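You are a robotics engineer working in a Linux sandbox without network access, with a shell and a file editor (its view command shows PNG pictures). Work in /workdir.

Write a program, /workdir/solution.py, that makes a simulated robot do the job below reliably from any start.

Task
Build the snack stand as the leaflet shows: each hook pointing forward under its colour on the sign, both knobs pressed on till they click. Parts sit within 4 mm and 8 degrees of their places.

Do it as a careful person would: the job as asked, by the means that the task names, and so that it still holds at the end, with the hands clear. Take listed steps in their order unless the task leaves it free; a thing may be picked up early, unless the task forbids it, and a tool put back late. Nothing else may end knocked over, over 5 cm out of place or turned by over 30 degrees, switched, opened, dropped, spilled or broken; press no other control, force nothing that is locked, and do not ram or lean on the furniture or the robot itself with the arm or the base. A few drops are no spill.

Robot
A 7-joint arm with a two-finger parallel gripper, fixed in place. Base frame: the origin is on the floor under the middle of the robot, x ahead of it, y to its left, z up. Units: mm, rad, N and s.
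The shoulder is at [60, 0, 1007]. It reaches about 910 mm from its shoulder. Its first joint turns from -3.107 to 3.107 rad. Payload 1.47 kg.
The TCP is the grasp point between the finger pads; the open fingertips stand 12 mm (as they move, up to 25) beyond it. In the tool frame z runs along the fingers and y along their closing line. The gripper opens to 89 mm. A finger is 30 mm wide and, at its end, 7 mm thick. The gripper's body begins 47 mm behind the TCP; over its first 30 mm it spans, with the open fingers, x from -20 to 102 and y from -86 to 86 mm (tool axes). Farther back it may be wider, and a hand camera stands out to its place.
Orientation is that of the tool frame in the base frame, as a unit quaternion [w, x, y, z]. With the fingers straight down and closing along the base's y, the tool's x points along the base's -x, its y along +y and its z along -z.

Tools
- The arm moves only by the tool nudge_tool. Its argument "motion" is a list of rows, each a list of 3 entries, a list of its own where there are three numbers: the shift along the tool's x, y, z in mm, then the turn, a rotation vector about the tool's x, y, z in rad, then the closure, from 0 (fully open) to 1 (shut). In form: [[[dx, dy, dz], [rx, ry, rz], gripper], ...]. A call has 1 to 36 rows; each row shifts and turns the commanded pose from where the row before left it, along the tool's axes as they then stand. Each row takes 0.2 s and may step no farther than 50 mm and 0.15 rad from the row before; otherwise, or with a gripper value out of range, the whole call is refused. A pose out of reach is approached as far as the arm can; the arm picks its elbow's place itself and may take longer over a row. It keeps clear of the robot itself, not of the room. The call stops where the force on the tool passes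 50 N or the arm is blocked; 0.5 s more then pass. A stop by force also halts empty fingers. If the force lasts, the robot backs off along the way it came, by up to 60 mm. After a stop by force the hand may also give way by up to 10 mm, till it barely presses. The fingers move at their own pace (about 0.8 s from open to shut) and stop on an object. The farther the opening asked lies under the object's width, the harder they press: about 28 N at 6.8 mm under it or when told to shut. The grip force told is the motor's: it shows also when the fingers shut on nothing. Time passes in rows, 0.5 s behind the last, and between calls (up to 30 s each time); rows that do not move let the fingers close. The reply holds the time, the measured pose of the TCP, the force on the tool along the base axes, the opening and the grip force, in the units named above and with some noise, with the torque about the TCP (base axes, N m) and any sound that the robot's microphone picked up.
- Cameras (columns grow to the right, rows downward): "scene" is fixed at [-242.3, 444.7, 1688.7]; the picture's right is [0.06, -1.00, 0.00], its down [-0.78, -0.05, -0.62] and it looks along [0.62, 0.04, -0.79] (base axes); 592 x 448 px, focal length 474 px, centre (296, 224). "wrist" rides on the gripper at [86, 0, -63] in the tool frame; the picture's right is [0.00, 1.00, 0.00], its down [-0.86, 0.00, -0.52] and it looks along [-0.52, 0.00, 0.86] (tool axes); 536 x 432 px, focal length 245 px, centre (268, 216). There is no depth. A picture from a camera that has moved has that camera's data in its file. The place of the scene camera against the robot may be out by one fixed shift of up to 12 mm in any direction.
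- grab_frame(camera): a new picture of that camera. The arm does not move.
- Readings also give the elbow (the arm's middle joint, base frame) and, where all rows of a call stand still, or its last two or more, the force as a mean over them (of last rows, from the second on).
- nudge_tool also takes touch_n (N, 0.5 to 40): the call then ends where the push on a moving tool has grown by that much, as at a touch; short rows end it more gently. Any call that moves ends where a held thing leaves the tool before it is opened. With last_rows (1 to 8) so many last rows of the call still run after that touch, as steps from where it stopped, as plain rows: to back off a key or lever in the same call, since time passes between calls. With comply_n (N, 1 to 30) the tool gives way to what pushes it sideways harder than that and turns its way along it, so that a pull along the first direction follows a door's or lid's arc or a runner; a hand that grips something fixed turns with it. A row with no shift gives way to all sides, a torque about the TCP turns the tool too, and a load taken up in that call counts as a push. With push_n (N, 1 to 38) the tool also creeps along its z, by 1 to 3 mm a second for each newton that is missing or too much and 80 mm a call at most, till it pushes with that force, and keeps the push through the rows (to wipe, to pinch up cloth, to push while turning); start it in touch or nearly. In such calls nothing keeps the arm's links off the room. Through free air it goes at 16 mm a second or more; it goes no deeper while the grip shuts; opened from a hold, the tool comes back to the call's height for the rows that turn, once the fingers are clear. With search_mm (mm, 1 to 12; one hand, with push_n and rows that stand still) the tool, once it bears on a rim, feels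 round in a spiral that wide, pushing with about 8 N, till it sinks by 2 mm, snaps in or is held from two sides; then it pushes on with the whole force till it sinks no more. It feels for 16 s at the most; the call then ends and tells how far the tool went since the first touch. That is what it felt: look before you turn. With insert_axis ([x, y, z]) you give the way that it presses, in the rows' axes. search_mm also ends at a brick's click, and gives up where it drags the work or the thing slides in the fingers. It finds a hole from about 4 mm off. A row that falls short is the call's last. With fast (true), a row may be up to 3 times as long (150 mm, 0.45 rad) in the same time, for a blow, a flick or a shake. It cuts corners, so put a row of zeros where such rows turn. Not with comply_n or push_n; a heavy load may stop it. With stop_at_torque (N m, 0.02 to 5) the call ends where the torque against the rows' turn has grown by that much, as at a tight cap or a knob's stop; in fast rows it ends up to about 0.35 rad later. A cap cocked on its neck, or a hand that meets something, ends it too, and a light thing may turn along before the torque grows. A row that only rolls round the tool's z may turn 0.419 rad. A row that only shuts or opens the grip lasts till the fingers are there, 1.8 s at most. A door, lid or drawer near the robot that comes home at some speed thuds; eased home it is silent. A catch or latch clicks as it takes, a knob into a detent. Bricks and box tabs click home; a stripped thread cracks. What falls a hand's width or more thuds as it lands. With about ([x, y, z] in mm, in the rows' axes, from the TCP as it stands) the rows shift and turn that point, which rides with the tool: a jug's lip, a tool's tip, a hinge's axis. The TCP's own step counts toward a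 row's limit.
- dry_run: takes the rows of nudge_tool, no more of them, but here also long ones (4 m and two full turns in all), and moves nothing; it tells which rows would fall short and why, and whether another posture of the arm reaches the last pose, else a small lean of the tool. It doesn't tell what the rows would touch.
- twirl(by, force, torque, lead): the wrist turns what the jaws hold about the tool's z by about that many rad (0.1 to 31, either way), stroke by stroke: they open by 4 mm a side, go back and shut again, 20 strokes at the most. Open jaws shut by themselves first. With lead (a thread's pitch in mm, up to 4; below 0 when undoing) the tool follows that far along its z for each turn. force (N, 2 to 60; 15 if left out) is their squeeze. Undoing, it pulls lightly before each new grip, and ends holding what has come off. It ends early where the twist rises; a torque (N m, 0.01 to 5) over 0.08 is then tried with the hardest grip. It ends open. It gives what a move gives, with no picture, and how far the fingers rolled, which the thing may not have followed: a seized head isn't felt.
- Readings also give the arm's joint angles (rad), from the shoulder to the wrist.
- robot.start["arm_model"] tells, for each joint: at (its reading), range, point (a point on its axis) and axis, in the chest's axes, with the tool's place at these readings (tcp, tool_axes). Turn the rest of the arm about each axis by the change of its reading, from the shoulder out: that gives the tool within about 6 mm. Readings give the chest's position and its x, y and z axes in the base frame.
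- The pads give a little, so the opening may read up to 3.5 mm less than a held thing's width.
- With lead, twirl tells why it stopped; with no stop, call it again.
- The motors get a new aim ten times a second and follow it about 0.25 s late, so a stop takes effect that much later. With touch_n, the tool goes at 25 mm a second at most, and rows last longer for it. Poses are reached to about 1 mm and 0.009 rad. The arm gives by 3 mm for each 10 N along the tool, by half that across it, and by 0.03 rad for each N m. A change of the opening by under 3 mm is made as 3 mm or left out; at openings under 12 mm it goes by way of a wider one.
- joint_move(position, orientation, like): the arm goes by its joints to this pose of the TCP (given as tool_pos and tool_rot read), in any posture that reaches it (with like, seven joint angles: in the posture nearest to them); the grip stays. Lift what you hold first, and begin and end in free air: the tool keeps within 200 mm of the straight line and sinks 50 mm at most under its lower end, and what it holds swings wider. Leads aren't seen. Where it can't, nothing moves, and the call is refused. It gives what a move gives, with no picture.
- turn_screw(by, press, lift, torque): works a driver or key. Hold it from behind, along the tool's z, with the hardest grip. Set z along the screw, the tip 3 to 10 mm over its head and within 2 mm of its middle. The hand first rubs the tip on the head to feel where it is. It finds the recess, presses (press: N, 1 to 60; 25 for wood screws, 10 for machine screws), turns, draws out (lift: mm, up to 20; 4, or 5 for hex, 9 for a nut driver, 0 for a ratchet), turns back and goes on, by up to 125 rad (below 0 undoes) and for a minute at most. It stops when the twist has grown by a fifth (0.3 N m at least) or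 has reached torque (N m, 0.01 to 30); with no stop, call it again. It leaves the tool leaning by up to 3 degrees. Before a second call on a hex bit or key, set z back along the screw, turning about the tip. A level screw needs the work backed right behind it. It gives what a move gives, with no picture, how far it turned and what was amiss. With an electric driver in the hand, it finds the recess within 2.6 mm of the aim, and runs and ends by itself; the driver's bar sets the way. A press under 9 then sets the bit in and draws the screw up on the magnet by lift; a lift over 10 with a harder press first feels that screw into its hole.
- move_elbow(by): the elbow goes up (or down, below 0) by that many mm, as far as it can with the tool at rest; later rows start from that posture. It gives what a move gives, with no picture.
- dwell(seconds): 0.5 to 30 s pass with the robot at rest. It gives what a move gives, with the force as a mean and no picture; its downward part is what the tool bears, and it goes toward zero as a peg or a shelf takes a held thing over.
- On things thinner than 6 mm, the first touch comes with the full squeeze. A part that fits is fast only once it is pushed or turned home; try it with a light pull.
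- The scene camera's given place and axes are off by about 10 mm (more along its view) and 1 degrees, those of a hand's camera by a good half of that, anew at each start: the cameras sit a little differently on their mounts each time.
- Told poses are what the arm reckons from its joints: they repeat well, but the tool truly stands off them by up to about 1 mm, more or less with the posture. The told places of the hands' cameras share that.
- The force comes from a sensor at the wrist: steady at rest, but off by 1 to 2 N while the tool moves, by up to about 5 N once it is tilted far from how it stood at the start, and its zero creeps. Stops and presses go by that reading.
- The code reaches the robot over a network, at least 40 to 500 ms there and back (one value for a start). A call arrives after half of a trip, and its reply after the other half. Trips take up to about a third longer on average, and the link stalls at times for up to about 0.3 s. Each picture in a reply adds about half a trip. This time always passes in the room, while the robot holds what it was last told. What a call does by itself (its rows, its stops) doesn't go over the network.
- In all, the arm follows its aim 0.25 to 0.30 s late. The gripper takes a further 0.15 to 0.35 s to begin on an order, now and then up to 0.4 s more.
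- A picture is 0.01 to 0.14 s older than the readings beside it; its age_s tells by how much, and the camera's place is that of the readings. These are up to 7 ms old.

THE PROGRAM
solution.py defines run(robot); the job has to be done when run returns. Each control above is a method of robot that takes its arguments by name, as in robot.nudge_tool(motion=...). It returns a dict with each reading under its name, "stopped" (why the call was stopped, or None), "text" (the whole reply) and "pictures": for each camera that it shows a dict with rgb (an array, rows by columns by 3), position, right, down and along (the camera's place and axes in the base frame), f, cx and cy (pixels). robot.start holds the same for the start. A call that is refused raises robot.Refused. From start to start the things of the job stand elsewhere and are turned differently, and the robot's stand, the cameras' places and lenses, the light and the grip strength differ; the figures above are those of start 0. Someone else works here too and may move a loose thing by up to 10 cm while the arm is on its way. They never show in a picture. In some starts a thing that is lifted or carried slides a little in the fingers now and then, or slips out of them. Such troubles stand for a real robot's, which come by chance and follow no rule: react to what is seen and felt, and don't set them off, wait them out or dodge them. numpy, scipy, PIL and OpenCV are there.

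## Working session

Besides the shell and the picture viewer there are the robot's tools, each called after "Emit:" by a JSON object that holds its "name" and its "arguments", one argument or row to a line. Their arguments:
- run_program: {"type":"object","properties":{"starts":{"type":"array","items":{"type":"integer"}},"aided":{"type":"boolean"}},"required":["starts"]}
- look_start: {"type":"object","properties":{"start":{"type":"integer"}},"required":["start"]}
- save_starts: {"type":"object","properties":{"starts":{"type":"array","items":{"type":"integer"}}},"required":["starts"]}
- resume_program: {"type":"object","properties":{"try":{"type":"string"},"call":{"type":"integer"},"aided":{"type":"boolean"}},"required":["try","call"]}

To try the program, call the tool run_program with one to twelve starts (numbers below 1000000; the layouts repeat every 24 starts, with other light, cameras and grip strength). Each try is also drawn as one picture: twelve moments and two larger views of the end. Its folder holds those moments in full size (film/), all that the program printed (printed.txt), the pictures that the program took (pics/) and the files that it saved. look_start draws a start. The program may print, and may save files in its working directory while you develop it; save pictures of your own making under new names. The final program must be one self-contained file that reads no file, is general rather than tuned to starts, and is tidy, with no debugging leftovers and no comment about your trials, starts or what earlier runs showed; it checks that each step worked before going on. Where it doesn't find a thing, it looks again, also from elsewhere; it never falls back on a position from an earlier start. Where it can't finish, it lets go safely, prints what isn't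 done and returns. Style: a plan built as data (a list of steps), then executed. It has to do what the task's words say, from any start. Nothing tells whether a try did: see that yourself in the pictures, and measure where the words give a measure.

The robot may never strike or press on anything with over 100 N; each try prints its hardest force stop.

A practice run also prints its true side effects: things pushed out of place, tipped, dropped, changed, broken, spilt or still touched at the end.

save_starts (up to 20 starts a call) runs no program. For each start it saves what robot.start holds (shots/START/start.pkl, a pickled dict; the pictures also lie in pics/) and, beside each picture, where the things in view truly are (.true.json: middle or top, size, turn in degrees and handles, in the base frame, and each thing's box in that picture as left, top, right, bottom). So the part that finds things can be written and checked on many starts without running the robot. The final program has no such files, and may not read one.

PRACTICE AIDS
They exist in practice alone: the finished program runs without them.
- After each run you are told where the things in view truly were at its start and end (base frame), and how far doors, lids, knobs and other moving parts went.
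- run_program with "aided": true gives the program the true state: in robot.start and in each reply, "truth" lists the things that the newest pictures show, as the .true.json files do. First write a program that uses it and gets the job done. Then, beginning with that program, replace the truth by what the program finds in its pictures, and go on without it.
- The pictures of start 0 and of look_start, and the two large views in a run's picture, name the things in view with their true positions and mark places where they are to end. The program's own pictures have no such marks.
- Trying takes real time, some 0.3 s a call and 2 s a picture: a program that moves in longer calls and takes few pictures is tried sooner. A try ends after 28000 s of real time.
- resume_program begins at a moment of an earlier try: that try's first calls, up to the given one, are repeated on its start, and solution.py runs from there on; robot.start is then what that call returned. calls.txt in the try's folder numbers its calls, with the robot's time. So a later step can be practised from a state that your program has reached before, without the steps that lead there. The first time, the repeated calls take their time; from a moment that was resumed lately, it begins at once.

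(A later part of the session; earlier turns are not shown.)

```bash
cd /workdir/dev && cat p0_geom.py p1_shape.py p2_parts.py
```

```text
"""Builds the snack stand: posts, rail, hooks, sign and knobs, in the leaflet's order.

Things are found by fitting the edges of their models to the pictures. Grips, routes and
viewpoints are chosen against the same models. Units are mm, rad and N; poses are 4 x 4 matrices.
"""

import itertools
import math
from dataclasses import dataclass, field
from functools import cached_property
from typing import Callable

import cv2
import numpy as np
from scipy.spatial.transform import Rotation

# ---------------------------------------------------------------- geometry

X, Y, UP = np.eye(3)
FINGERS_DOWN = np.diag([1.0, -1.0, -1.0])


def norm(v):
    return np.linalg.norm(v, axis=-1)


def dot(a, b):
    return (a * b).sum(-1)


def unit(v):
    return np.asarray(v, float) / np.maximum(norm(v), 1e-12)[..., None]


def wrap(angle):
    return (angle + math.pi) % math.tau - math.pi


def around(count):
    """So many angles, evenly spread over a full turn."""
    return np.arange(count) * math.tau / count


def turn(vector):
    return Rotation.from_rotvec(vector).as_matrix()


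def rotvec(matrix):
    return Rotation.from_matrix(matrix[..., :3, :3]).as_rotvec()


def frame(origin=(0, 0, 0), axes=None):
    pose = np.eye(4)
    pose[:3, 3] = origin
    if axes is not None:
        pose[:3, :3] = axes
    return pose


def spin(angle, axis=UP):
    return frame(axes=turn(axis * angle))


inverse = np.linalg.inv


def apply(pose, points):
    return np.asarray(points, float) @ pose[:3, :3].T + pose[:3, 3]


def shifted(pose, by):
    moved = np.array(pose)
    moved[..., :3, 3] += by
    return moved


def bearing_of(v):
    return math.atan2(v[1], v[0])


def swing(start, end):
    """The shortest turn from one direction to another, as a rotation vector."""
    hinge = np.cross(start, end)
    return (unit(hinge) if norm(hinge) > 1e-9 else X) * math.atan2(norm(hinge), dot(start, end))


def tool_axes(bearing, tilt=0.0):
    """Camera side towards the bearing, fingers swung that way from straight down by tilt."""
    return turn(UP * bearing) @ turn(-Y * tilt) @ FINGERS_DOWN


# ---------------------------------------------------------------- shapes

SKIN = 0.2


class Block:
    """A box between two corners."""

    def __init__(self, low, high):
        self.low, self.high = np.array(low, float), np.array(high, float)

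    def corners(self):
        return np.array([np.where(k, self.high, self.low) for k in np.ndindex(2, 2, 2)])

    def prisms(self):
        return [(frame((self.low + self.high) / 2), [*(self.high - self.low) / 2, 0])]

    def outline(self, eye):
        c = self.corners()
        return [c[[i, i + bit]] for i in range(8) for bit in (1, 2, 4) if not i & bit]

    def hides(self, points, eye):
        ray = eye - points
        ray[np.abs(ray) < 1e-9] = 1e-9
        a, b = (self.low + SKIN - points) / ray, (self.high - SKIN - points) / ray
        return np.maximum(np.minimum(a, b).max(1), 0) < np.minimum(np.maximum(a, b).min(1), 1)


class Turned:
    """A solid of revolution; the profile lists (height, radius) along the axis."""

    def __init__(self, base, profile, axis=UP, rims=None):
        self.base, self.axis, self.profile = np.array(base, float), unit(axis), profile
        self.rims = profile if rims is None else rims
        self.side = unit(np.cross(self.axis, [0.36, 0.8, 0.1]))
        self.spans = [(a, b) for a, b in zip(profile, profile[1:]) if b[0] > a[0]]

    def circle(self, height, radius, count=25):
        angle = np.linspace(0, math.tau, count)[:, None]
        across = np.cos(angle) * self.side + np.sin(angle) * np.cross(self.axis, self.side)
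        return self.base + height * self.axis + radius * across

    def corners(self):
        return np.vstack([self.circle(h, r, 13) for h, r in self.profile])

    def prisms(self):
        axes = turn(swing(UP, self.axis))
        return [(frame(self.base + self.axis * (h0 + h1) / 2, axes), [0, 0, (h1 - h0) / 2, max(r0, r1)])
                for (h0, r0), (h1, r1) in self.spans]

    def outline(self, eye):
        lines = [self.circle(h, r) for h, r in self.rims]
        height = (eye - self.base) @ self.axis
        out = eye - self.base - height * self.axis
        for (h0, r0), (h1, r1) in self.spans:
            cos = (r0 + (r1 - r0) * (height - h0) / (h1 - h0)) / max(norm(out), 1e-9)
            if abs(cos) < 1:
                for sin in (math.sqrt(1 - cos * cos), -math.sqrt(1 - cos * cos)):
                    way = cos * unit(out) + sin * np.cross(self.axis, unit(out))
                    lines.append(self.base + np.outer([h0, h1], self.axis) + np.outer([r0, r1], way))
        return lines

    def hides(self, points, eye):
        start, ray = points - self.base, eye - points
        h, rise = start @ self.axis, ray @ self.axis + 1e-9
        start, ray = start - np.outer(h, self.axis), ray - np.outer(rise, self.axis)
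        hidden = np.zeros(len(points), bool)
        for (h0, r0), (h1, r1) in self.spans:
            slope = (r1 - r0) / (h1 - h0)
            ta, tb = (h0 + SKIN - h) / rise, (h1 - SKIN - h) / rise
            t0, t1 = np.maximum(np.minimum(ta, tb), 0), np.minimum(np.maximum(ta, tb), 1)
            radius, growth = r0 - SKIN + slope * (h - h0), slope * rise
            a = dot(ray, ray) - growth ** 2 + 1e-12
            b = dot(start, ray) - radius * growth
            c = dot(start, start) - radius ** 2
            for t in (t0, t1, np.clip(-b / a, t0, t1)):
                hidden |= (t0 < t1) & (a * t * t + 2 * b * t + c < 0)
        return hidden


@dataclass
class Hull:
    """Boxes and cylinders to keep apart: their frames, and their half sizes with their radius."""
    frames: np.ndarray
    sizes: np.ndarray

    def __add__(self, other):
        return Hull(np.concatenate([self.frames, other.frames]), np.concatenate([self.sizes, other.sizes]))

    def at(self, pose):
        return Hull(pose @ self.frames, self.sizes)

    @cached_property
    def bounds(self):
        return self.sizes[:, :3] + self.sizes[:, 3:] * [1, 1, 0]

    def gaps(self, poses, other, far=20.0):
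        """The gap to the other hull, up to far, when this one is carried to each of the poses."""
        frames = np.reshape(poses, (-1, 1, 4, 4)) @ self.frames
        back = inverse(other.frames)[:, :3]
        local = (frames[..., 3] @ back.reshape(-1, 4).T).reshape(*frames.shape[:2], -1, 3)
        rough = norm(np.maximum(np.abs(local) - other.bounds, 0)) - norm(self.bounds)[:, None]
        pose, own, its = np.nonzero(rough < far)
        a, b = frames[pose, own, :3].swapaxes(1, 2), other.frames[its, :3].swapaxes(1, 2)
        crosses = np.cross(a[:, :3, None], b[:, None, :3]).reshape(-1, 9, 3)
        ways = unit(np.concatenate([a[:, :3], b[:, :3], crosses + 1e-6], 1))
        room = np.abs(dot(ways, (a - b)[:, 3:]))
        for axes, size in ((a[:, :3], self.sizes[own]), (b[:, :3], other.sizes[its])):
            cos = np.abs(ways @ axes.swapaxes(1, 2))
            room -= dot(cos, size[:, None, :3]) + size[:, 3:] * np.sqrt(np.maximum(1 - cos[..., 2] ** 2, 0))
        gaps = np.full(len(frames), far)
        np.minimum.at(gaps, pose, room.max(1, initial=-np.inf))
        return gaps


class Shape:
    """Solids, marks (polylines) that show on their faces, and rough solids with no known edges."""

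    def __init__(self, solids, marks=(), rough=()):
        self.solids, self.bulk = list(solids), [*solids, *rough]
        self.marks = [np.array(m, float) for m in marks]
        self.corners = np.vstack([s.corners() for s in self.bulk])
        self.middle = (self.corners.min(0) + self.corners.max(0)) / 2
        self.radius = norm(self.corners - self.middle).max()
        self.hull = Hull(*map(np.array, zip(*(p for s in self.bulk for p in s.prisms()))))

    def outline(self, eye, pitch):
        """Points along the edges seen from the eye, pitch radians apart, with their tangents."""
        points, tangents = [np.zeros((0, 3))], [np.zeros((0, 3))]
        for line in [e for s in self.solids for e in s.outline(eye)] + self.marks:
            legs = np.diff(line, axis=0)
            sight = line[:-1] + legs / 2 - eye
            seen = norm(np.cross(legs, sight)) / dot(sight, sight)
            run = np.r_[0, np.cumsum(seen + 1e-9)]
            count = min(int(run[-1] / pitch + 0.3), 40)
            at = (np.arange(count) + 0.5) * run[-1] / max(count, 1)
            leg = np.searchsorted(run, at) - 1
            points.append(line[leg] + legs[leg] * ((at - run[leg]) / np.diff(run)[leg])[:, None])
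            tangents.append(unit(legs[leg]))
        return np.vstack(points), np.vstack(tangents)

    def hides(self, points, eye):
        near = norm(np.cross(unit(points - eye), self.middle - eye)) < self.radius
        if near.any():
            near[near] = np.any([solid.hides(points[near], eye) for solid in self.bulk], 0)
        return near


def ring(centre, radius):
    return Turned(centre, [(0, radius)]).circle(0, radius)


# ---------------------------------------------------------------- the kit
# The board's frame has its origin in the middle of its top, x to the right and y to the back.

BOARD_HALF, BOARD_THICKNESS = np.array([440.0, 160.0]), 9.0
PLATE_LOW, PLATE_HIGH = np.array([-144.7, -14.5, 0]), np.array([144.7, 129.3, 5])
STAND_Y, SOCKET_TOP = 100.0, 37.5
POST_LENGTH, POST_SHOULDER = 263.0, 160.0
RAIL_HEIGHT, SIGN_HEIGHT, KNOB_LENGTH = 22.0, 70.0, 28.0
HOOK_CROWN, HOOK_HEIGHT = 12.0, 30.0
SIDES, FIELDS = (-125.0, 125.0), (-78.0, 0.0, 78.0)

POSTS_KEPT = [(230, 110, 0), (320, 110, 0)]
HOOKS_KEPT = [(210, 20, 45), (290, 20, 45), (370, 20, 45)]
SIGN_KEPT = (-295, 60, 0)

POST_SEAT = 5.5
RAIL_SEAT = POST_SEAT + POST_SHOULDER
SIGN_SEAT = RAIL_SEAT + RAIL_HEIGHT
HOOK_SEAT = SIGN_SEAT + HOOK_CROWN
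KNOB_SEAT = SIGN_SEAT + SIGN_HEIGHT


def field_border(x):
    return [(x + side * 35.7, -2.5, z) for side, z in ((-1, 21.5), (1, 21.5), (1, 66), (-1, 66), (-1, 21.5))]


def holders(y, gap, height):
    return [Block((x - 7, y + side * (gap + 2.5) - 2.5, 0), (x + 7, y + side * (gap + 2.5) + 2.5, height))
            for x in (-385, -205) for side in (-1, 1)]


def ground(points):
    """The height of the table, the board or the foot's plate at points of the board's frame."""
    flat = points[..., :2]
    on_plate = ((flat > PLATE_LOW[:2]) & (flat < PLATE_HIGH[:2])).all(-1)
    return np.where((np.abs(flat) < BOARD_HALF).all(-1), on_plate * PLATE_HIGH[2], -BOARD_THICKNESS)


BOARD = Shape([Block((*-BOARD_HALF, -BOARD_THICKNESS), (*BOARD_HALF, 0)), Block(PLATE_LOW, PLATE_HIGH),
               Block((-440, 152, 0), (440, 160, 25)), Block((180, 16, 0), (400, 24, 33)),
               *(Turned(at, [(0, 16), (30, 16)]) for at in POSTS_KEPT),
               *(Turned((x, STAND_Y, 0), [(PLATE_HIGH[2], 14), (SOCKET_TOP, 14)]) for x in SIDES),
               *holders(-70, 5, 10), *holders(60, 3, 30)],
              [ring((x, STAND_Y, SOCKET_TOP), r) for x in SIDES for r in (8.3, 10.1)],
              [Block((-700, -300, -40), (700, 500, -BOARD_THICKNESS))])
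LEAFLET = Shape([Block((-210, 0, 0), (210, 2, 297))])
LEAFLET_AT = frame((-325, 178, -BOARD_THICKNESS), turn(-X * 0.45))

POST = Shape([Turned((0, 0, 0), [(0, 7.7), (POST_SHOULDER, 7.7), (POST_SHOULDER, 3.6), (257, 3.6),
                                 (POST_LENGTH, 1.4)],
                     rims=[(0, 7.7), (POST_SHOULDER, 7.7), (POST_LENGTH, 1.4)])])
RAIL = Shape([Block((-117, -4.2, 0), (117, 4.2, RAIL_HEIGHT)),
              *(Turned((x, 0, 0), [(0, 9), (RAIL_HEIGHT, 9)]) for x in SIDES)],
             [ring((x, 0, z), 4.2) for x in SIDES for z in (0, RAIL_HEIGHT)])
HOOK = Shape([Block((-10.8, -9.6, -HOOK_CROWN), (10.8, 9.6, 0)),
              Block((-10.8, -9.6, -HOOK_HEIGHT), (10.8, -5, -1)),
              Block((-10.8, 5, -HOOK_HEIGHT), (10.8, 9.6, -1)),
              Turned((0, -9.6, -20.4), [(0, 1.3), (78, 1.3)], -Y, []),
              Turned((0, -87.6, -20.4), [(0, 1.3), (13.4, 1.3)], (0, -12, 6), [(13.4, 1.3)])])
SIGN = Shape([Block((-117, -2.4, 20.5), (117, 2.4, 69.5)),
              *(Turned((x, 0, 0), [(0, 9.3), (SIGN_HEIGHT, 9.3)]) for x in SIDES)],
             [*(ring((x, 0, z), 4.6) for x in SIDES for z in (0, SIGN_HEIGHT)), *map(field_border, FIELDS)])
KNOB = Shape([Turned((0, 0, 0), [(0, 9), (9.5, 9), (9.5, 9.9), (22.7, 11.3), (KNOB_LENGTH, 6.3)],
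                     rims=[(0, 9), (9.5, 9.5), (22.7, 11.3), (KNOB_LENGTH, 6.3)])],
             [ring((0, 0, 0), 5)])

# ---------------------------------------------------------------- the hand, in the tool frame

FULL_OPENING = 88.8
HAND_BODY = [Block((-22, -50, -80), (22, 50, -46)), Block((-34, -50, -150), (34, 50, -80)),
             Block((-50, -19, -120), (-22, 19, -78)), Turned((0, 0, 0), [(-300, 55), (-150, 55)])]
HAND_CAMERA = [Block((74, -14, -92), (104, 14, -52)), Block((30, -6, -122), (76, 6, -78))]
FINGER = ((15, 7, 0, 9), (15, 13, 9, 40), (12, 24, 36, 55), (7, 48, 52, 100))


def finger_reach(opening):
    """How far the fingertips stand beyond the TCP."""
    return 25 - 13 * (opening / FULL_OPENING) ** 2


def fingers(narrow, wide):
    """Blocks round all that the fingers sweep between two openings."""
    blocks = []
    for (half_width, thickness, front, back), side in itertools.product(FINGER, (-1, 1)):
        inner, outer = sorted((side * narrow / 2, side * (wide / 2 + thickness)))
        blocks.append(Block((-half_width, inner, finger_reach(wide) - back),
                            (half_width, outer, finger_reach(narrow) - front)))
    return blocks


def hand_hull(narrow, wide=None):
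    return Shape([], rough=HAND_BODY + HAND_CAMERA + fingers(narrow, wide or narrow)).hull
```

```bash
cd /workdir/dev && cat p3_vision.py p4_scan.py
```

```text
# ---------------------------------------------------------------- seeing

def sample(image, pixels, order=cv2.INTER_LINEAR):
    return cv2.remap(image, np.asarray(pixels, np.float32), None, order, borderMode=cv2.BORDER_REPLICATE)


def slopes_of(image):
    return [cv2.Scharr(image, -1, *way, scale=1 / 32) for way in ((1, 0), (0, 1))]


def clearness_of(across, along, gain):
    """From 0 to 1: how surely a picture that changes so, across and along a line, has an edge there."""
    clear = np.maximum(across - 1.2 * along, 0) * gain
    return clear ** 2 / (clear ** 2 + 1)


@dataclass(eq=False)
class Body:
    """A shape at a pose in the room or, when held, in the tool frame."""
    shape: Shape
    pose: np.ndarray
    held: bool = False

    def seen_in(self, view):
        return view.tool @ self.pose if self.held else self.pose

    @property
    def middle(self):
        return apply(self.pose, self.shape.middle)

    @property
    def hull(self):
        return self.shape.hull.at(self.pose)


@dataclass(eq=False)
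class Mount:
    """How a camera truly sits, in the frame in which it is said to sit."""
    pose: np.ndarray = field(default_factory=frame)


class Camera:
    """A camera at some moment, with the tool's pose and opening at that moment."""

    def __init__(self, picture, mount, tool, opening):
        axes = np.array([picture[k] for k in ("right", "down", "along")], float).T
        self.told = frame(picture["position"], Rotation.from_matrix(axes).as_matrix())
        self.focal, self.centre = float(picture["f"]), np.array([picture["cx"], picture["cy"]]) - 0.5
        self.size = np.array(np.shape(picture["rgb"])[1::-1])
        self.mount, self.tool = mount, tool
        self.hand = Body(Shape([], rough=HAND_BODY + fingers(opening - 1, opening + 2)), frame(), True)

    @property
    def pose(self):
        return self.told @ self.mount.pose

    @property
    def eye(self):
        return self.pose[:3, 3]

    def project(self, points):
        local = apply(inverse(self.pose), points)
        return local[..., :2] / np.maximum(local[..., 2:], 1e-3) * self.focal + self.centre

    def on_level(self, pixels, height):
        flat = (pixels - self.centre) / self.focal
        rays = np.concatenate([flat, np.ones_like(flat[..., :1])], -1) @ self.pose[:3, :3].T
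        return self.eye + rays * (height - self.eye[2]) / np.minimum(rays[..., 2:], -1e-3)

    def shows(self, points, others=()):
        """Which of the points lie in the picture, hidden neither by the hand nor by the others."""
        pixels = self.project(points)
        clear = ((pixels > 3) & (pixels < self.size - 4)).all(1)
        for body in [self.hand, *others]:
            into = inverse(body.seen_in(self))
            clear[clear] = ~body.shape.hides(apply(into, points[clear]), apply(into, self.eye))
        return clear


class View(Camera):
    """A camera with its picture."""

    def __init__(self, picture, mount, tool, opening):
        super().__init__(picture, mount, tool, opening)
        self.rgb = np.asarray(picture["rgb"], np.float32)
        self.soft = cv2.GaussianBlur(self.rgb, (0, 0), 0.8)
        self.gain = 1 / (0.035 * cv2.GaussianBlur(self.rgb.mean(2), (0, 0), 5) + 1.2)
        self.slopes = slopes_of(self.soft)

    def edges(self, body, others=(), spacing=3.0):
        """The body's visible edge points: in the room, in the picture, and their normals there."""
        pose = body.seen_in(self)
        points, tangents = body.shape.outline(apply(inverse(pose), self.eye), spacing / self.focal)
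        points, tangents = apply(pose, points), tangents @ pose[:3, :3].T
        clear = self.shows(points, [body, *(o for o in others if o is not body)])
        points, tangents = points[clear], tangents[clear]
        pixels = self.project(points)
        along = unit(self.project(points + 0.1 * tangents) - pixels)
        return points, pixels, along[:, ::-1] * [1, -1]

    def crossings(self, pixels, normals, reach):
        """Offsets along the normals at which the picture has edges, and their clearness."""
        steps = np.arange(-reach - 1, reach + 2.0)
        lines = pixels[:, None] + steps[:, None] * normals[:, None]
        gx, gy = (sample(s, lines, cv2.INTER_CUBIC) for s in self.slopes)
        nx, ny = normals[:, 0, None, None], normals[:, 1, None, None]
        across, along = (np.sqrt((g ** 2).mean(2)) for g in (gx * nx + gy * ny, gx * ny - gy * nx))
        before, here, after = across[:, :-2], across[:, 1:-1], across[:, 2:]
        offsets = steps[1:-1] + np.clip((after - before) / (4 * here - 2 * (before + after) + 1e-9), -0.5, 0.5)
        clearness = clearness_of(here, along[:, 1:-1], sample(self.gain, pixels[:, None]))
        return offsets, (here >= before) * (here > after) * clearness

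    def sensitivity(self, points, normals, pivot, axes):
        """Pixels moved along the normals for a shift along, and a turn about, the axes."""
        local = apply(inverse(self.pose), points)
        push = np.c_[normals, -dot(normals, local[:, :2]) / local[:, 2]] * (self.focal / local[:, 2:])
        push = push @ self.pose[:3, :3].T
        return np.c_[push @ axes, np.cross(points - pivot, push) @ axes]


class Freedom:
    """How far a body or a mount may be off: shifts (mm) and turns (rad) in axes at a pivot."""

    def __init__(self, owner, shifts=(0, 0, 0), turns=(0, 0, 0), pivot=(0, 0, 0), axes=None):
        self.owner, self.start = owner, owner.pose
        self.hub = frame(apply(owner.pose, pivot), owner.pose[:3, :3] if axes is None else axes)
        spread = np.r_[shifts, turns].astype(float)
        self.spread = np.diag(spread)[:, spread > 0]

    def set(self, amounts):
        step = self.spread @ amounts
        self.owner.pose = self.hub @ frame(step[:3], turn(step[3:])) @ inverse(self.hub) @ self.start
        self.pivot = apply(self.hub, step[:3])

    def effect(self, view, body, points, normals):
        if self.owner is view.mount:
            base, sign = view.told, -1
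        else:
            base, sign = view.tool if body.held else frame(), self.owner is body
        axes = base[:3, :3] @ self.hub[:3, :3]
        return sign * view.sensitivity(points, normals, apply(base, self.pivot), axes) @ self.spread


def agreement(moves, offsets, clearness, blur):
    return clearness * np.exp(-0.5 * ((offsets - moves[:, None]) / blur) ** 2)


def settle(slopes, offsets, clearness, known, step, blurs):
    """Robust least squares from a first step; gives the step and how well the edges then agree."""
    for blur in blurs:
        votes = agreement(slopes @ step, offsets, clearness, blur)
        total = votes.sum(1) + 1e-9
        weighted = slopes.T * (total / (total + 0.5) / blur ** 2)
        step = np.linalg.solve(weighted @ slopes + np.eye(len(step)),
                               weighted @ ((votes * offsets).sum(1) / total) - known)
    score = agreement(slopes @ step, offsets, clearness, blurs[-1]).max(1).sum()
    return step, score - 0.5 * norm(known + step) ** 2


def promising_steps(slopes, offsets, clearness, reach, count):
    """The best of many trial steps, scored against widened edges."""
    blur = max(1.2, reach / 8)
    grid = np.arange(-reach - 1, reach + 2)
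    table = np.stack([agreement(np.full(len(slopes), g), offsets, clearness, blur).max(1) for g in grid], 1)
    table[:, [0, -1]] = 0
    rows = np.arange(0, len(slopes), 1 + len(slopes) // 500)
    random = np.random.default_rng(0)
    steps = np.zeros((1, slopes.shape[1]))
    for width in (1.0, 0.4, 0.15):
        seeds = steps[random.integers(len(steps), size=1500)]
        steps = np.vstack([steps, seeds + width * random.normal(size=seeds.shape)])
        cells = np.clip(np.rint(steps @ slopes[rows].T).astype(int) + reach + 1, 0, len(grid) - 1)
        steps = steps[np.argsort(0.5 * (steps ** 2).sum(1) - table[rows, cells].sum(1))[:40]]
    return steps[::len(steps) // count], blur


def fit(views, bodies, freedoms, others=(), reach=8):
    """Moves what is free until the bodies' edges lie on those of the pictures."""
    sizes = np.cumsum([f.spread.shape[1] for f in freedoms])
    amounts = np.zeros(sizes[-1])
    for span in (reach, 4, 3, 0):
        for freedom, part in zip(freedoms, np.split(amounts, sizes[:-1])):
            freedom.set(part)
        found = []
        for view in views if span else ():
            for body in bodies:
                points, pixels, normals = view.edges(body, [*bodies, *others])
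                if len(points):
                    slopes = np.hstack([f.effect(view, body, points, normals) for f in freedoms])
                    found.append((slopes, *view.crossings(pixels, normals, span)))
        if not found:
            break
        slopes, offsets, clearness = (np.vstack(column) for column in zip(*found))
        steps, blurs = [0 * amounts], [1.2, 0.9, 0.8, 0.8]
        if span > 4:
            steps, blur = promising_steps(slopes, offsets, clearness, span, 5)
            blurs = np.geomspace(blur, 1.0, 6)
        tries = [settle(slopes, offsets, clearness, amounts, step, blurs) for step in steps]
        amounts = amounts + max(tries, key=lambda t: t[1])[0]


def support(views, body, others=()):
    """The share of a body's visible edges that the pictures bear out, and the count of points."""
    marks = [np.zeros(0)]
    for view in views:
        points, pixels, normals = view.edges(body, others)
        if len(points):
            marks.append(agreement(np.zeros(len(points)), *view.crossings(pixels, normals, 2), 0.8).max(1))
    marks = np.concatenate(marks)
    return marks.sum() / (len(marks) + 5), len(marks)


# ---------------------------------------------------------------- searching pictures

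DIRECTIONS, LAYER, UNSEEN = 8, 6.0, 0.15


def unexplained(view, known, height):
    """A mask of the picture: 1 where a level shows, away from the edges of the known bodies."""
    grid = np.dstack(np.meshgrid(*(np.arange(1.5, n, 4) for n in view.size)))
    free = view.shows(view.on_level(grid, height).reshape(-1, 3), known).reshape(grid.shape[:2])
    mask = cv2.resize(free.astype(np.float32), tuple(view.size), interpolation=cv2.INTER_NEAREST)
    for body in known:
        _, pixels, normals = view.edges(body, known)
        dashes = pixels[:, None] + normals[:, None, ::-1] * [[4, -4], [-4, 4]]
        cv2.polylines(mask, list(np.rint(dashes).astype(np.int32)), False, 0, 3)
    return mask


def edge_sheet(views, masks, points, pool):
    """How clearly each of a grid of points lies on an edge, for each direction of the edge's normal."""
    total, weight = 0.1 * UNSEEN, 0.1
    widen = np.ones((pool | 1, pool | 1), np.uint8)
    for view, mask in zip(views, masks):
        pixels = view.project(points)
        gx, gy = slopes_of(sample(view.soft, pixels))
        xx, xy, yy = (cv2.transform(a * b, np.full((1, 3), 1 / 3)) for a, b in ((gx, gx), (gx, gy), (gy, gy)))
        gain, seen = sample(view.gain, pixels), sample(mask, pixels)
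        layers = []
        for k in range(DIRECTIONS):
            cos, sin = math.cos(k * math.pi / DIRECTIONS), math.sin(k * math.pi / DIRECTIONS)
            power = xx * cos ** 2 + xy * (2 * cos * sin) + yy * sin ** 2
            across, along = np.sqrt(np.abs(power)), np.sqrt(np.abs(xx + yy - power))
            line = np.zeros((3, 3), np.uint8)
            line[1 + round(sin), 1 + round(cos)] = line[1 - round(sin), 1 - round(cos)] = 1
            ridge = (across >= cv2.dilate(across, line)) * clearness_of(across, along, gain) * seen
            layers.append(cv2.dilate(ridge, widen)[::pool, ::pool])
        total, weight = total + np.array(layers), weight + cv2.dilate(seen, widen)[::pool, ::pool]
    return total / weight


def plan_view(shape, rest, spacing, most=80):
    """Edge points and their tangents, of a shape that lies in a rest pose and is seen from above."""
    eye = apply(inverse(rest), 1e4 * UP)
    points, tangents = shape.outline(eye, spacing / 1e4)
    seen = np.nonzero(~shape.hides(points, eye))[0]
    seen = seen[np.linspace(0, len(seen) - 1, min(most, len(seen))).astype(int)]
    return apply(rest, points[seen]), tangents[seen] @ rest[:3, :3].T


def scan(views, known, shape, rests, base, area, cell, pool=2, relief=ground, count=3):
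    """The likeliest poses, with their scores, of a shape that rests within an area of the base frame."""
    step = cell * pool
    rim = math.ceil(shape.radius / step) + 1
    low, high = np.array(area, float)
    columns, rows = ((high - low) // step + 1).astype(int)
    grid = np.dstack(np.meshgrid(*(np.arange(-rim * pool, (n + rim) * pool) * cell for n in (columns, rows)), 0.0))
    grid[..., :2] += low
    grid[..., 2] = relief(grid)
    masks = [unexplained(view, known, base[2, 3] + 8) for view in views]
    sheets, found = {}, []
    for rest in rests:
        points, tangents = plan_view(shape, rest, cell)
        layers = np.rint(points[:, 2] / LAYER).astype(int)
        for layer in set(layers) - set(sheets):
            sheets[layer] = edge_sheet(views, masks, apply(base, grid + layer * LAYER * UP), pool)
        best, best_yaw = np.zeros((2, rows, columns), np.float32)
        for yaw in around(max(24, round(4 * shape.radius / step))):
            cells = np.rint(apply(spin(yaw), points)[:, :2] / step).astype(int) + rim
            normals = np.arctan2(tangents[:, 1], tangents[:, 0]) + yaw + math.pi / 2
            ways = np.rint(normals / math.pi * DIRECTIONS).astype(int) % DIRECTIONS
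            score = np.zeros_like(best)
            for layer, way, (x, y) in zip(layers, ways, cells):
                score += sheets[layer][way, y:y + rows, x:x + columns]
            best_yaw[score > best] = yaw
            best = np.maximum(best, score)
        for _ in range(count):
            y, x = np.unravel_index(best.argmax(), best.shape)
            place = frame(grid[(y + rim) * pool, (x + rim) * pool]) @ spin(best_yaw[y, x])
            found.append((best[y, x] / len(points), base @ place @ rest))
            cv2.circle(best, (int(x), int(y)), round(max(16, shape.radius / 4) / step), 0, -1)
    return sorted(found, key=lambda f: -f[0])
```

```bash
cd /workdir && cat old/dev_ctx2/p5_arm.py dev/debug.py dev/env.py dev/tools.py dev/mont.py; cat dev/exp1.py
```

```text
# ---------------------------------------------------------------- the arm

class Trouble(Exception):
    """A step did not go as it should."""


def pose_in(reply):
    w, x, y, z = reply["tool_rot"]
    return frame(reply["tool_pos"], Rotation.from_quat([x, y, z, w]).as_matrix())


def between(start, end, stride):
    """Poses from start to end; the roll goes the way that keeps the last joint in its range."""
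    (swing0, roll0), (swing1, roll1) = swing_of(start), swing_of(end)
    if abs(wrap(roll1 - roll0)) < 0.3:
        roll1 = roll0 + wrap(roll1 - roll0)
    else:
        arm0, arm1 = (bearing_of(p[:3, 3] - SHOULDER) for p in (start, end))
        roll0, roll1 = arm0 + wrap(roll0 - arm0), arm1 + wrap(roll1 - arm1)
    way = end[:3, 3] - start[:3, 3]
    count = max(1, math.ceil(max(norm(way) / stride, math.hypot(norm(swing1 - swing0), roll1 - roll0) / 0.12)))
    return [frame(start[:3, 3] + t * way, turn(swing0 + t * (swing1 - swing0)) @ tool_axes(roll0 + t * (roll1 - roll0)))
            for t in np.arange(1, count + 1) / count]


class Arm:
    """The robot's controls in terms of poses."""

    def __init__(self, robot):
        self.robot, self.closure = robot, 0.0
        self.mounts = {"wrist": Mount(), "scene": Mount()}
        self.note(robot.start)
        self.aim = self.pose

    def note(self, reply):
        self.reply, self.pose = reply, pose_in(reply)
        self.opening, self.force = reply["opening"], np.array(reply["ft_force"], float)

    def run_rows(self, poses, **options):
        steps = [inverse(a) @ b for a, b in zip([self.aim, *poses], poses)]
        rows = [[s[:3, 3].tolist(), rotvec(s).tolist(), self.closure] for s in steps]
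        self.note(self.robot.nudge_tool(motion=rows, **options))
        whole = not self.reply["stopped"] and "out of reach" not in self.reply["text"]
        self.aim = poses[-1] if whole else self.pose
        return whole

    def move(self, *goals, stride=35.0, **options):
        """Goes through the goals in straight lines; tells whether it got there."""
        poses = [self.aim]
        for goal in goals:
            poses += between(poses[-1], goal, stride)
        return all(self.run_rows(poses[i:i + 36], **options) for i in range(1, len(poses), 36))

    def line_up(self, goal, points=((0, 0, 0),), tolerance=0.5):
        """Goes to a goal and trims till the points (tool frame) stand level with their places."""
        self.move(goal)
        for _ in range(6):
            if np.abs(apply(self.pose, points) - apply(goal, points))[:, :2].max() < tolerance:
                break
            error = inverse(self.pose) @ goal
            self.move(self.aim @ frame(0.6 * error[:3, 3], turn(0.6 * rotvec(error))))

    def swing_to(self, goal, posture):
        x, y, z, w = Rotation.from_matrix(goal[:3, :3]).as_quat()
        self.note(self.robot.joint_move(position=goal[:3, 3].tolist(), orientation=[w, x, y, z], like=list(posture)))
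        self.aim = goal

    def set_opening(self, opening):
        self.closure = float(np.clip(1 - opening / FULL_OPENING, 0, 1))
        self.run_rows([self.aim])

    def look(self, camera="wrist"):
        picture = self.robot.grab_frame(camera=camera)["pictures"][camera]
        return View(picture, self.mounts[camera], self.pose if camera == "wrist" else None, self.opening)


import pickle as _pk, time as _time
np.set_printoptions(suppress=True,precision=2,linewidth=200)
class Spy:
    def __init__(s,r):
        s.r=r; s.start=r.start; s.Refused=r.Refused; s.n=0; s.last=r.start; s.truth=r.start.get('truth'); s.tag=''
    def __getattr__(s,name):
        f=getattr(s.r,name)
        def call(**k):
            o=f(**k); s.n+=1
            if o.get('truth'): s.truth=o['truth']
            if name=='grab_frame':
                o2=dict(o); o2['tool']=pose_in(s.last); o2['opening']=s.last['opening']; _pk.dump(o2,open(f'p{s.n:03d}.pkl','wb')); print(f'  #{s.n} picture',k['camera'])
            elif 'tool_pos' in o:
                s.last=o
                known=('time_s','tool_pos','tool_rot','ft_force','moment','opening','finger_force','joint angles','elbow','chest','joints allow','mean force')
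                extra=[l for l in o['text'].split('\n') if not l.startswith(known)]
                opt={a:b for a,b in k.items() if a not in('motion','position','orientation','like')}
                print(f"  #{s.n} {name[:5]}{len(k.get('motion',[]))} {opt or ''} t={o['time_s']} p={o['tool_pos']} F={o['ft_force']} M={o['moment']} o={o['opening']}/{o['finger_force']} q={np.round(o['joint angles'],1).tolist()}",*extra)
            return o
        return call
for f in sorted(__import__('glob').glob('/workdir/dev/p[0-9]_*.py'))+['/workdir/dev/tools.py']: exec(compile(open(f).read(),f,'exec'))
import pickle,json,sys,glob,time
np.set_printoptions(suppress=True,precision=2,linewidth=170)
def pose_of(r):
    w,x,y,z=r['tool_rot']; return frame(r['tool_pos'],Rotation.from_quat([x,y,z,w]).as_matrix())
def load_start(n): return pickle.load(open(f'/workdir/shots/{n}/start.pkl','rb'))
def load_view(f,mount,cam='wrist',smount=None):
    o=pickle.load(open(f,'rb'))
    if cam not in o['pictures']: cam='scene'; mount=smount or Mount()
    cp=lambda p:frame(p['position'],Rotation.from_matrix(np.array([p['right'],p['down'],p['along']]).T).as_matrix())
    if 'tool' in o: T=o['tool']
    else:
        s0=load_start(int(f.split('_start')[1].split('/')[0]))
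        T=cp(o['pictures'][cam])@inverse(cp(s0['pictures']['wrist']))@pose_of(s0)
    v=View(o['pictures'][cam],mount,T,o.get('opening',88.7)); v.truth=o.get('truth'); v.name=f; v.cam=cam; return v
def draw(view,bodies,others=(),box=None,scale=2,gamma=.7,spacing=3):
    im=(255*(np.clip(view.rgb,0,255)/255)**gamma).astype(np.uint8)[:,:,::-1]
    x0,y0,x1,y1=box or (0,0,im.shape[1],im.shape[0])
    im=cv2.copyMakeBorder(im,400,400,400,400,cv2.BORDER_CONSTANT)[y0+400:y1+400,x0+400:x1+400]
    im=cv2.resize(im,None,fx=scale,fy=scale,interpolation=cv2.INTER_CUBIC)
    for b in bodies:
        pts,px,n=view.edges(b,[*bodies,*others],spacing)
        for p in px:
            q=((p-[x0,y0]+.5)*scale-.5)*16
            cv2.circle(im,(int(q[0]),int(q[1])),int(16*(1 if scale>2.5 else .6)),(0,0,255),-1,cv2.LINE_AA,4)
    return im
def zoom(view,bodies,at,r=40,size=400,others=(),**k):
    c=np.clip(np.round(view.project(np.array([at],float))[0]).astype(int),-100,600)
    return draw(view,bodies,others,(c[0]-r,c[1]-r,c[0]+r,c[1]+r),size/(2*r),**k)
def label(im,t):
    im=np.ascontiguousarray(im); cv2.putText(im,str(t),(3,13),0,.45,(0,255,255),1,cv2.LINE_AA); return im
def sheet(ims,cols=3,out='/workdir/v/m.png'):
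    h=max(i.shape[0] for i in ims); w=max(i.shape[1] for i in ims); rows=(len(ims)+cols-1)//cols
    M=np.zeros((rows*h,cols*w,3),np.uint8)
    for k,i in enumerate(ims): M[k//cols*h:k//cols*h+i.shape[0],k%cols*w:k%cols*w+i.shape[1]]=i
    cv2.imwrite(out,M)
def truth_of(start): return json.load(open(f'/workdir/shots/{start%24}/pics/000_scene.true.json'))['things']
def true_board(start):
    T=truth_of(start)
    sg=[t for t in T if t['name']=='snack sign'][0]; yaw=math.radians(sg['yaw']); U=turn(UP*yaw)[:,0]; V=turn(UP*yaw)[:,1]
    O=np.array(sg['centre'],float)+295*U-60*V
    u,v=round(O@U/10)*10,round(O@V/5)*5
    return frame(u*U+v*V+749*UP,turn(UP*yaw))
def rel(B,p):
    d=inverse(B)@p; return d[:3,3].round(1).tolist(),(rotvec(d)*1000).round().astype(int).tolist()
import sys,pickle,cv2,numpy as np
def load(f):
    if f.endswith('.pkl'):
        o=pickle.load(open(f,'rb')); p=o['pictures']; p=p.get('wrist') or p.get('scene'); return np.ascontiguousarray(p['rgb'][:,:,::-1])
    return cv2.imread(f)
def mont(ims,out,cols=3,scale=1.):
    ims=[cv2.resize(i,None,fx=scale,fy=scale,interpolation=cv2.INTER_CUBIC if scale>1 else cv2.INTER_AREA) for i in ims]
    h=max(i.shape[0] for i in ims); w=max(i.shape[1] for i in ims)
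    rows=(len(ims)+cols-1)//cols
    M=np.zeros((rows*h,cols*w,3),np.uint8)
    for k,i in enumerate(ims): M[k//cols*h:k//cols*h+i.shape[0],k%cols*w:k%cols*w+i.shape[1]]=i
    cv2.imwrite(out,M)
if __name__=='__main__':
    cols=int(sys.argv[1]); sc=float(sys.argv[2]); ims=[]
    for f in sys.argv[3:]:
        im=load(f); cv2.putText(im,f.split('/')[-1][:30],(4,14),0,.5,(0,255,255),1); ims.append(im)
    mont(ims,'/workdir/v/m.png',cols,sc)
def eye_on(target,dist,axes): return frame(np.asarray(target,float)-axes@(GAZE*dist+LENS),axes)
def run(robot):
    robot=Spy(robot); a=Arm(robot); T=robot.start['truth']; mount=a.mounts['wrist']
    sg=[t for t in T if t['name']=='snack sign'][0]
    yaw=math.radians(sg['yaw']); U=level(yaw); V=level(yaw+math.pi/2); H=yaw+math.pi/2
    O=np.array(sg['centre'],float)+295*U-60*V; O=round(O@U/10)*10*U+round(O@V/5)*5*V+749*UP
    B0=frame(O,turn(UP*yaw)); board=Body(BOARD,B0)
    B=lambda u,v,z:apply(board.pose,(u,v,z))
    def rel(p): 
        d=inverse(B0)@p; return d[:3,3].round(1),(rotvec(d)*1000).round()
    def truth(name): print('   truth',[((inverse(B0)@frame(t['centre']))[:3,3].round(1).tolist(),t['yaw'],t['tilt']) for t in robot.truth if t['name']==name])
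    up=lambda p,z:shifted(p,UP*max(0,749+z-p[2,3]))
    at=lambda u,v,z,b=0,t=.5:frame(B(u,v,z),tool_axes(H+b,t))
    def home():
        h=at(0,-60,360); a.swing_to(h,[bearing_of(h[:3,3]-SHOULDER),-.3,0,2,0,1.3,0])
    def goto(p,z): a.move(up(a.aim,z),up(p,z),p)
    a.move(up(a.aim,360)); home()
    vs=[a.look()]
    for p in (at(-60,70,170,1.57,.1),at(0,0,140,0,.8),at(60,70,170,-1.57,.1)):
        goto(p,170); vs.append(a.look())
    whole=Body(Shape(BOARD.solids+[Block(s.low+FOOT_AT,s.high+FOOT_AT) if isinstance(s,Block) else Turned(s.base+FOOT_AT,s.profile) for s in FOOT.solids],[m+FOOT_AT for m in FOOT.marks]),B0)
    for r in (16,6): fit(vs,[whole],[Freedom(mount,[6]*3,[.008]*3),Freedom(whole,[3]*3,[0,0,.005])],reach=r)
    print('mount',mount.pose[:3,3],rotvec(mount.pose)*1000,'board',rel(whole.pose)); board.pose=whole.pose
    foot=Body(FOOT,board.pose@frame(FOOT_AT)); posts=[]
    def lower(mm,n=6,stride=2.5):
        z=a.pose[2,3]; ok=a.move(shifted(a.aim,-UP*mm),stride=stride,touch_n=n); print('   lowered',round(z-a.pose[2,3],1),'of',mm); return z-a.pose[2,3]
    for cup,side in zip(CUPS_AT,SIDES):
        print('POST'); post=Body(POST,board.pose@frame(cup))
        a.move(up(a.aim,300),at(0,-20,330)); home(); a.set_opening(45)
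        goto(at(cup[0],cup[1]-10,300),310); v=a.look()
        fit([v],[post],[Freedom(post,[.5,.5,0],[.01,.01,0])],[board],6); print('  post',rel(post.pose),support([v],post,[board]))
        g=frame(apply(post.pose,(0,0,228)),tool_axes(H,.5))
        a.move(shifted(g,UP*65)); a.move(g); a.set_opening(0)
        held=Body(POST,inverse(a.pose)@post.pose,True)
        a.move(shifted(a.aim,UP*55),stride=10,touch_n=15)
        goal=foot.pose@frame((side,0,SOCKET_TOP+12))
        a.move(goal@inverse(held.pose)); v=a.look(); truth('stand post')
        h0=held.pose; fit([v],[held],[Freedom(held,[1.5,.5,2],[.004,.015,0],(0,0,228),np.eye(3))],[],6)
        print('  in hand',(inverse(h0)@held.pose)[:3,3],rotvec(inverse(h0)@held.pose)*1000,support([v],held))
        goal=foot.pose@frame((side,0,SOCKET_TOP+5))
        a.line_up(goal@inverse(held.pose),[held.pose[:3,3]],.7); a.look()
        lower(45); print('  end',rel(a.pose@held.pose))
        a.set_opening(40); a.move(shifted(a.aim,UP*70)); v=a.look(); truth('stand post')
        post.pose=foot.pose@frame((side,0,PLATE)); posts.append(post)
    vs=[]
    for p in (at(-70,30,290,0,.7),at(70,30,290,0,.7)): goto(p,300); vs.append(a.look())
    for p in posts:
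        fit(vs,[p],[Freedom(p,[.3,.3,2],[.015,.015,0])],[foot],8); print('  post',rel(p.pose),rel(p.pose@frame((0,0,263))),support(vs,p,[foot]))
    tips=np.array([apply(p.pose,(0,0,263)) for p in posts])
    def thread(part,h,depth,bearing,drop):
        g=part.pose@frame((0,0,h)); g=frame(g[:3,3],tool_axes(bearing,0))
        a.set_opening(35); a.move(up(a.aim,200),shifted(g,UP*90)); a.move(g,stride=15); a.set_opening(0); a.look()
        held=Body(part.shape,inverse(a.pose)@part.pose,True)
        a.move(shifted(a.aim,UP*70),stride=10,touch_n=15)
        ang=bearing_of(tips[1]-tips[0]); ang+=math.pi*(abs(wrap(ang-bearing_of(part.pose[:3,0])))>1.57)
        goal=frame(tips.mean(0)+UP*5,turn(UP*ang))@inverse(held.pose)
        a.move(at(-250,0,150,wrap(bearing_of(goal[:3,0])-H),0),shifted(goal,-V*90-U*150+UP*15),shifted(goal,-V*40+UP*8)); a.look(); a.look('scene'); truth('hook rail' if part.shape is RAIL else 'snack sign')
        a.line_up(goal,apply(held.pose,[(125,0,0),(-125,0,0)]),.7); a.look()
        lower(drop); print('  end',rel(a.pose@held.pose)); a.look()
        a.set_opening(30); a.move(shifted(a.aim,UP*depth),shifted(a.aim,UP*(depth+10)-V*60)); a.look(); truth('hook rail' if part.shape is RAIL else 'snack sign')
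    print('RAIL'); a.move(at(0,-20,330)); home()
    t=[t for t in T if t['name']=='hook rail'][0]; rail=Body(RAIL,frame([*t['centre'][:2],749],turn(UP*math.radians(t['yaw']))))
    a.set_opening(88); goto(eye_on(rail.middle+V*30,230,tool_axes(H,.4)),200); v=a.look()
    fit([v],[rail],[Freedom(rail,[2,2,0],[0,0,.02])],[board],6); print('  rail',rel(rail.pose),support([v],rail)); truth('hook rail')
    b=bearing_of(rail.pose[:3,0]); b+=math.pi*(abs(wrap(b-H-1.57))>1.57)
    thread(rail,28,70,b,112)
    rail.pose=foot.pose@frame((0,0,165))
    for src,u in zip(HOOKS_AT,(0,78,-78)):
        print('HOOK'); a.move(at(0,-20,330)); home(); hook=Body(HOOK,board.pose@frame(src)); b=1.5708*(1 if u>0 else -1)
        a.set_opening(40); goto(at(src[0],src[1]-30,120,b,0),160) if 0 else a.move(at(230,-60,250,b*.7,.1),at(src[0],src[1],100,b,0))
        v=a.look(); fit([v],[hook],[Freedom(hook,[2,.5,.5],[.02,0,.01])],[board],6); print('  hook',rel(hook.pose),support([v],hook,[board]))
        a.move(frame(apply(hook.pose,(0,0,9)),tool_axes(H+b)),stride=15); a.set_opening(0)
        held=Body(HOOK,inverse(a.pose)@frame(hook.pose[:3,3],board.pose[:3,:3]),True); held.pose[1,3]=0
        a.move(shifted(a.aim,UP*35),stride=8,touch_n=15)
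        goal=rail.pose@frame((u,0,22+30+6))@inverse(held.pose)
        a.move(at(200,-60,200,b,0),shifted(goal,-V*150+UP*15),shifted(goal,UP*10)); v=a.look(); truth('packet hook')
        h0=held.pose; fit([v],[held],[Freedom(held,[2,.5,2],[.02,.03,.02],(0,0,0),np.eye(3))],[],6)
        print('  in hand',(inverse(h0)@held.pose)[:3,3],rotvec(inverse(h0)@held.pose)*1000,support([v],held))
        a.line_up(goal); lower(28,5,2); print('  end',rel(a.pose@held.pose))
        a.set_opening(40); a.move(shifted(a.aim,UP*45)); a.look(); truth('packet hook'); a.move(shifted(a.aim,UP*50-V*100))
    print('SIGN'); home(); sign=Body(SIGN,board.pose@frame(SIGN_AT))
    a.set_opening(88); goto(eye_on(sign.middle,230,tool_axes(H,.8)),200); v=a.look()
    fit([v],[sign],[Freedom(sign,[2,1,0],[.02,0,.01])],[board],6); print('  sign',rel(sign.pose),support([v],sign))
    thread(sign,45,60,H+1.5708,90)
    for t,tip in zip([t for t in T if t['name']=='end knob'],tips):
        print('KNOB'); a.move(at(0,-20,330)); home(); a.set_opening(88)
        goto(eye_on(t['centre'],170,tool_axes(H-1.57,.3)),330); v=a.look(); best=[]
        for flip in (0,math.pi):
            A=turn(UP*(math.radians(t['yaw'])+flip))@turn(Y*math.pi/2); k=Body(KNOB,frame(np.array([*t['centre'][:2],760.5])-A[:,2]*14,A))
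            fit([v],[k],[Freedom(k,[2,2,0],[0,0,.1],(0,0,14),np.eye(3))],[],6); best.append((support([v],k)[0],k))
        print('  ',[b[0] for b in best]); k=max(best,key=lambda b:b[0])[1]
        g=frame(apply(k.pose,(0,0,19))+UP*15,tool_axes(bearing_of(k.pose[:3,2])))
        a.set_opening(45); a.move(shifted(g,UP*50)); a.move(g,stride=15); a.set_opening(0); a.look()
        held=Body(KNOB,inverse(a.pose)@k.pose,True); held.pose[1,3]=0
        az=bearing_of(tip-SHOULDER); goal=frame(tip+UP*6-tool_axes(az,math.pi/2)@held.pose[:3,3],tool_axes(az,math.pi/2))
        a.move(shifted(a.aim,UP*60),stride=15); a.move(at(0,-100,330))
        a.swing_to(shifted(goal,UP*80-V*40),[az,-.5,0,2.3,0,-.6,0]); a.move(shifted(goal,UP*25)); v=a.look(); truth('end knob')
        h0=held.pose; fit([v],[held],[Freedom(held,[2,.5,2],[0,.05,.05],(0,0,14),np.eye(3))],[],6)
        print('  in hand',(inverse(h0)@held.pose)[:3,3],rotvec(inverse(h0)@held.pose)*1000,support([v],held))
        a.line_up(goal,[held.pose[:3,3]]); a.look(); lower(22,5,1.5); print('  end',rel(a.pose@held.pose))
        a.move(a.aim,a.aim,a.aim); lower(12,25,1); print('  end',rel(a.pose@held.pose)); a.look()
        a.set_opening(50); a.move(shifted(a.aim,UP*40)); a.look(); truth('end knob'); a.move(shifted(a.aim,UP*40-V*60)); home()
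    a.look(); a.look('scene')
```

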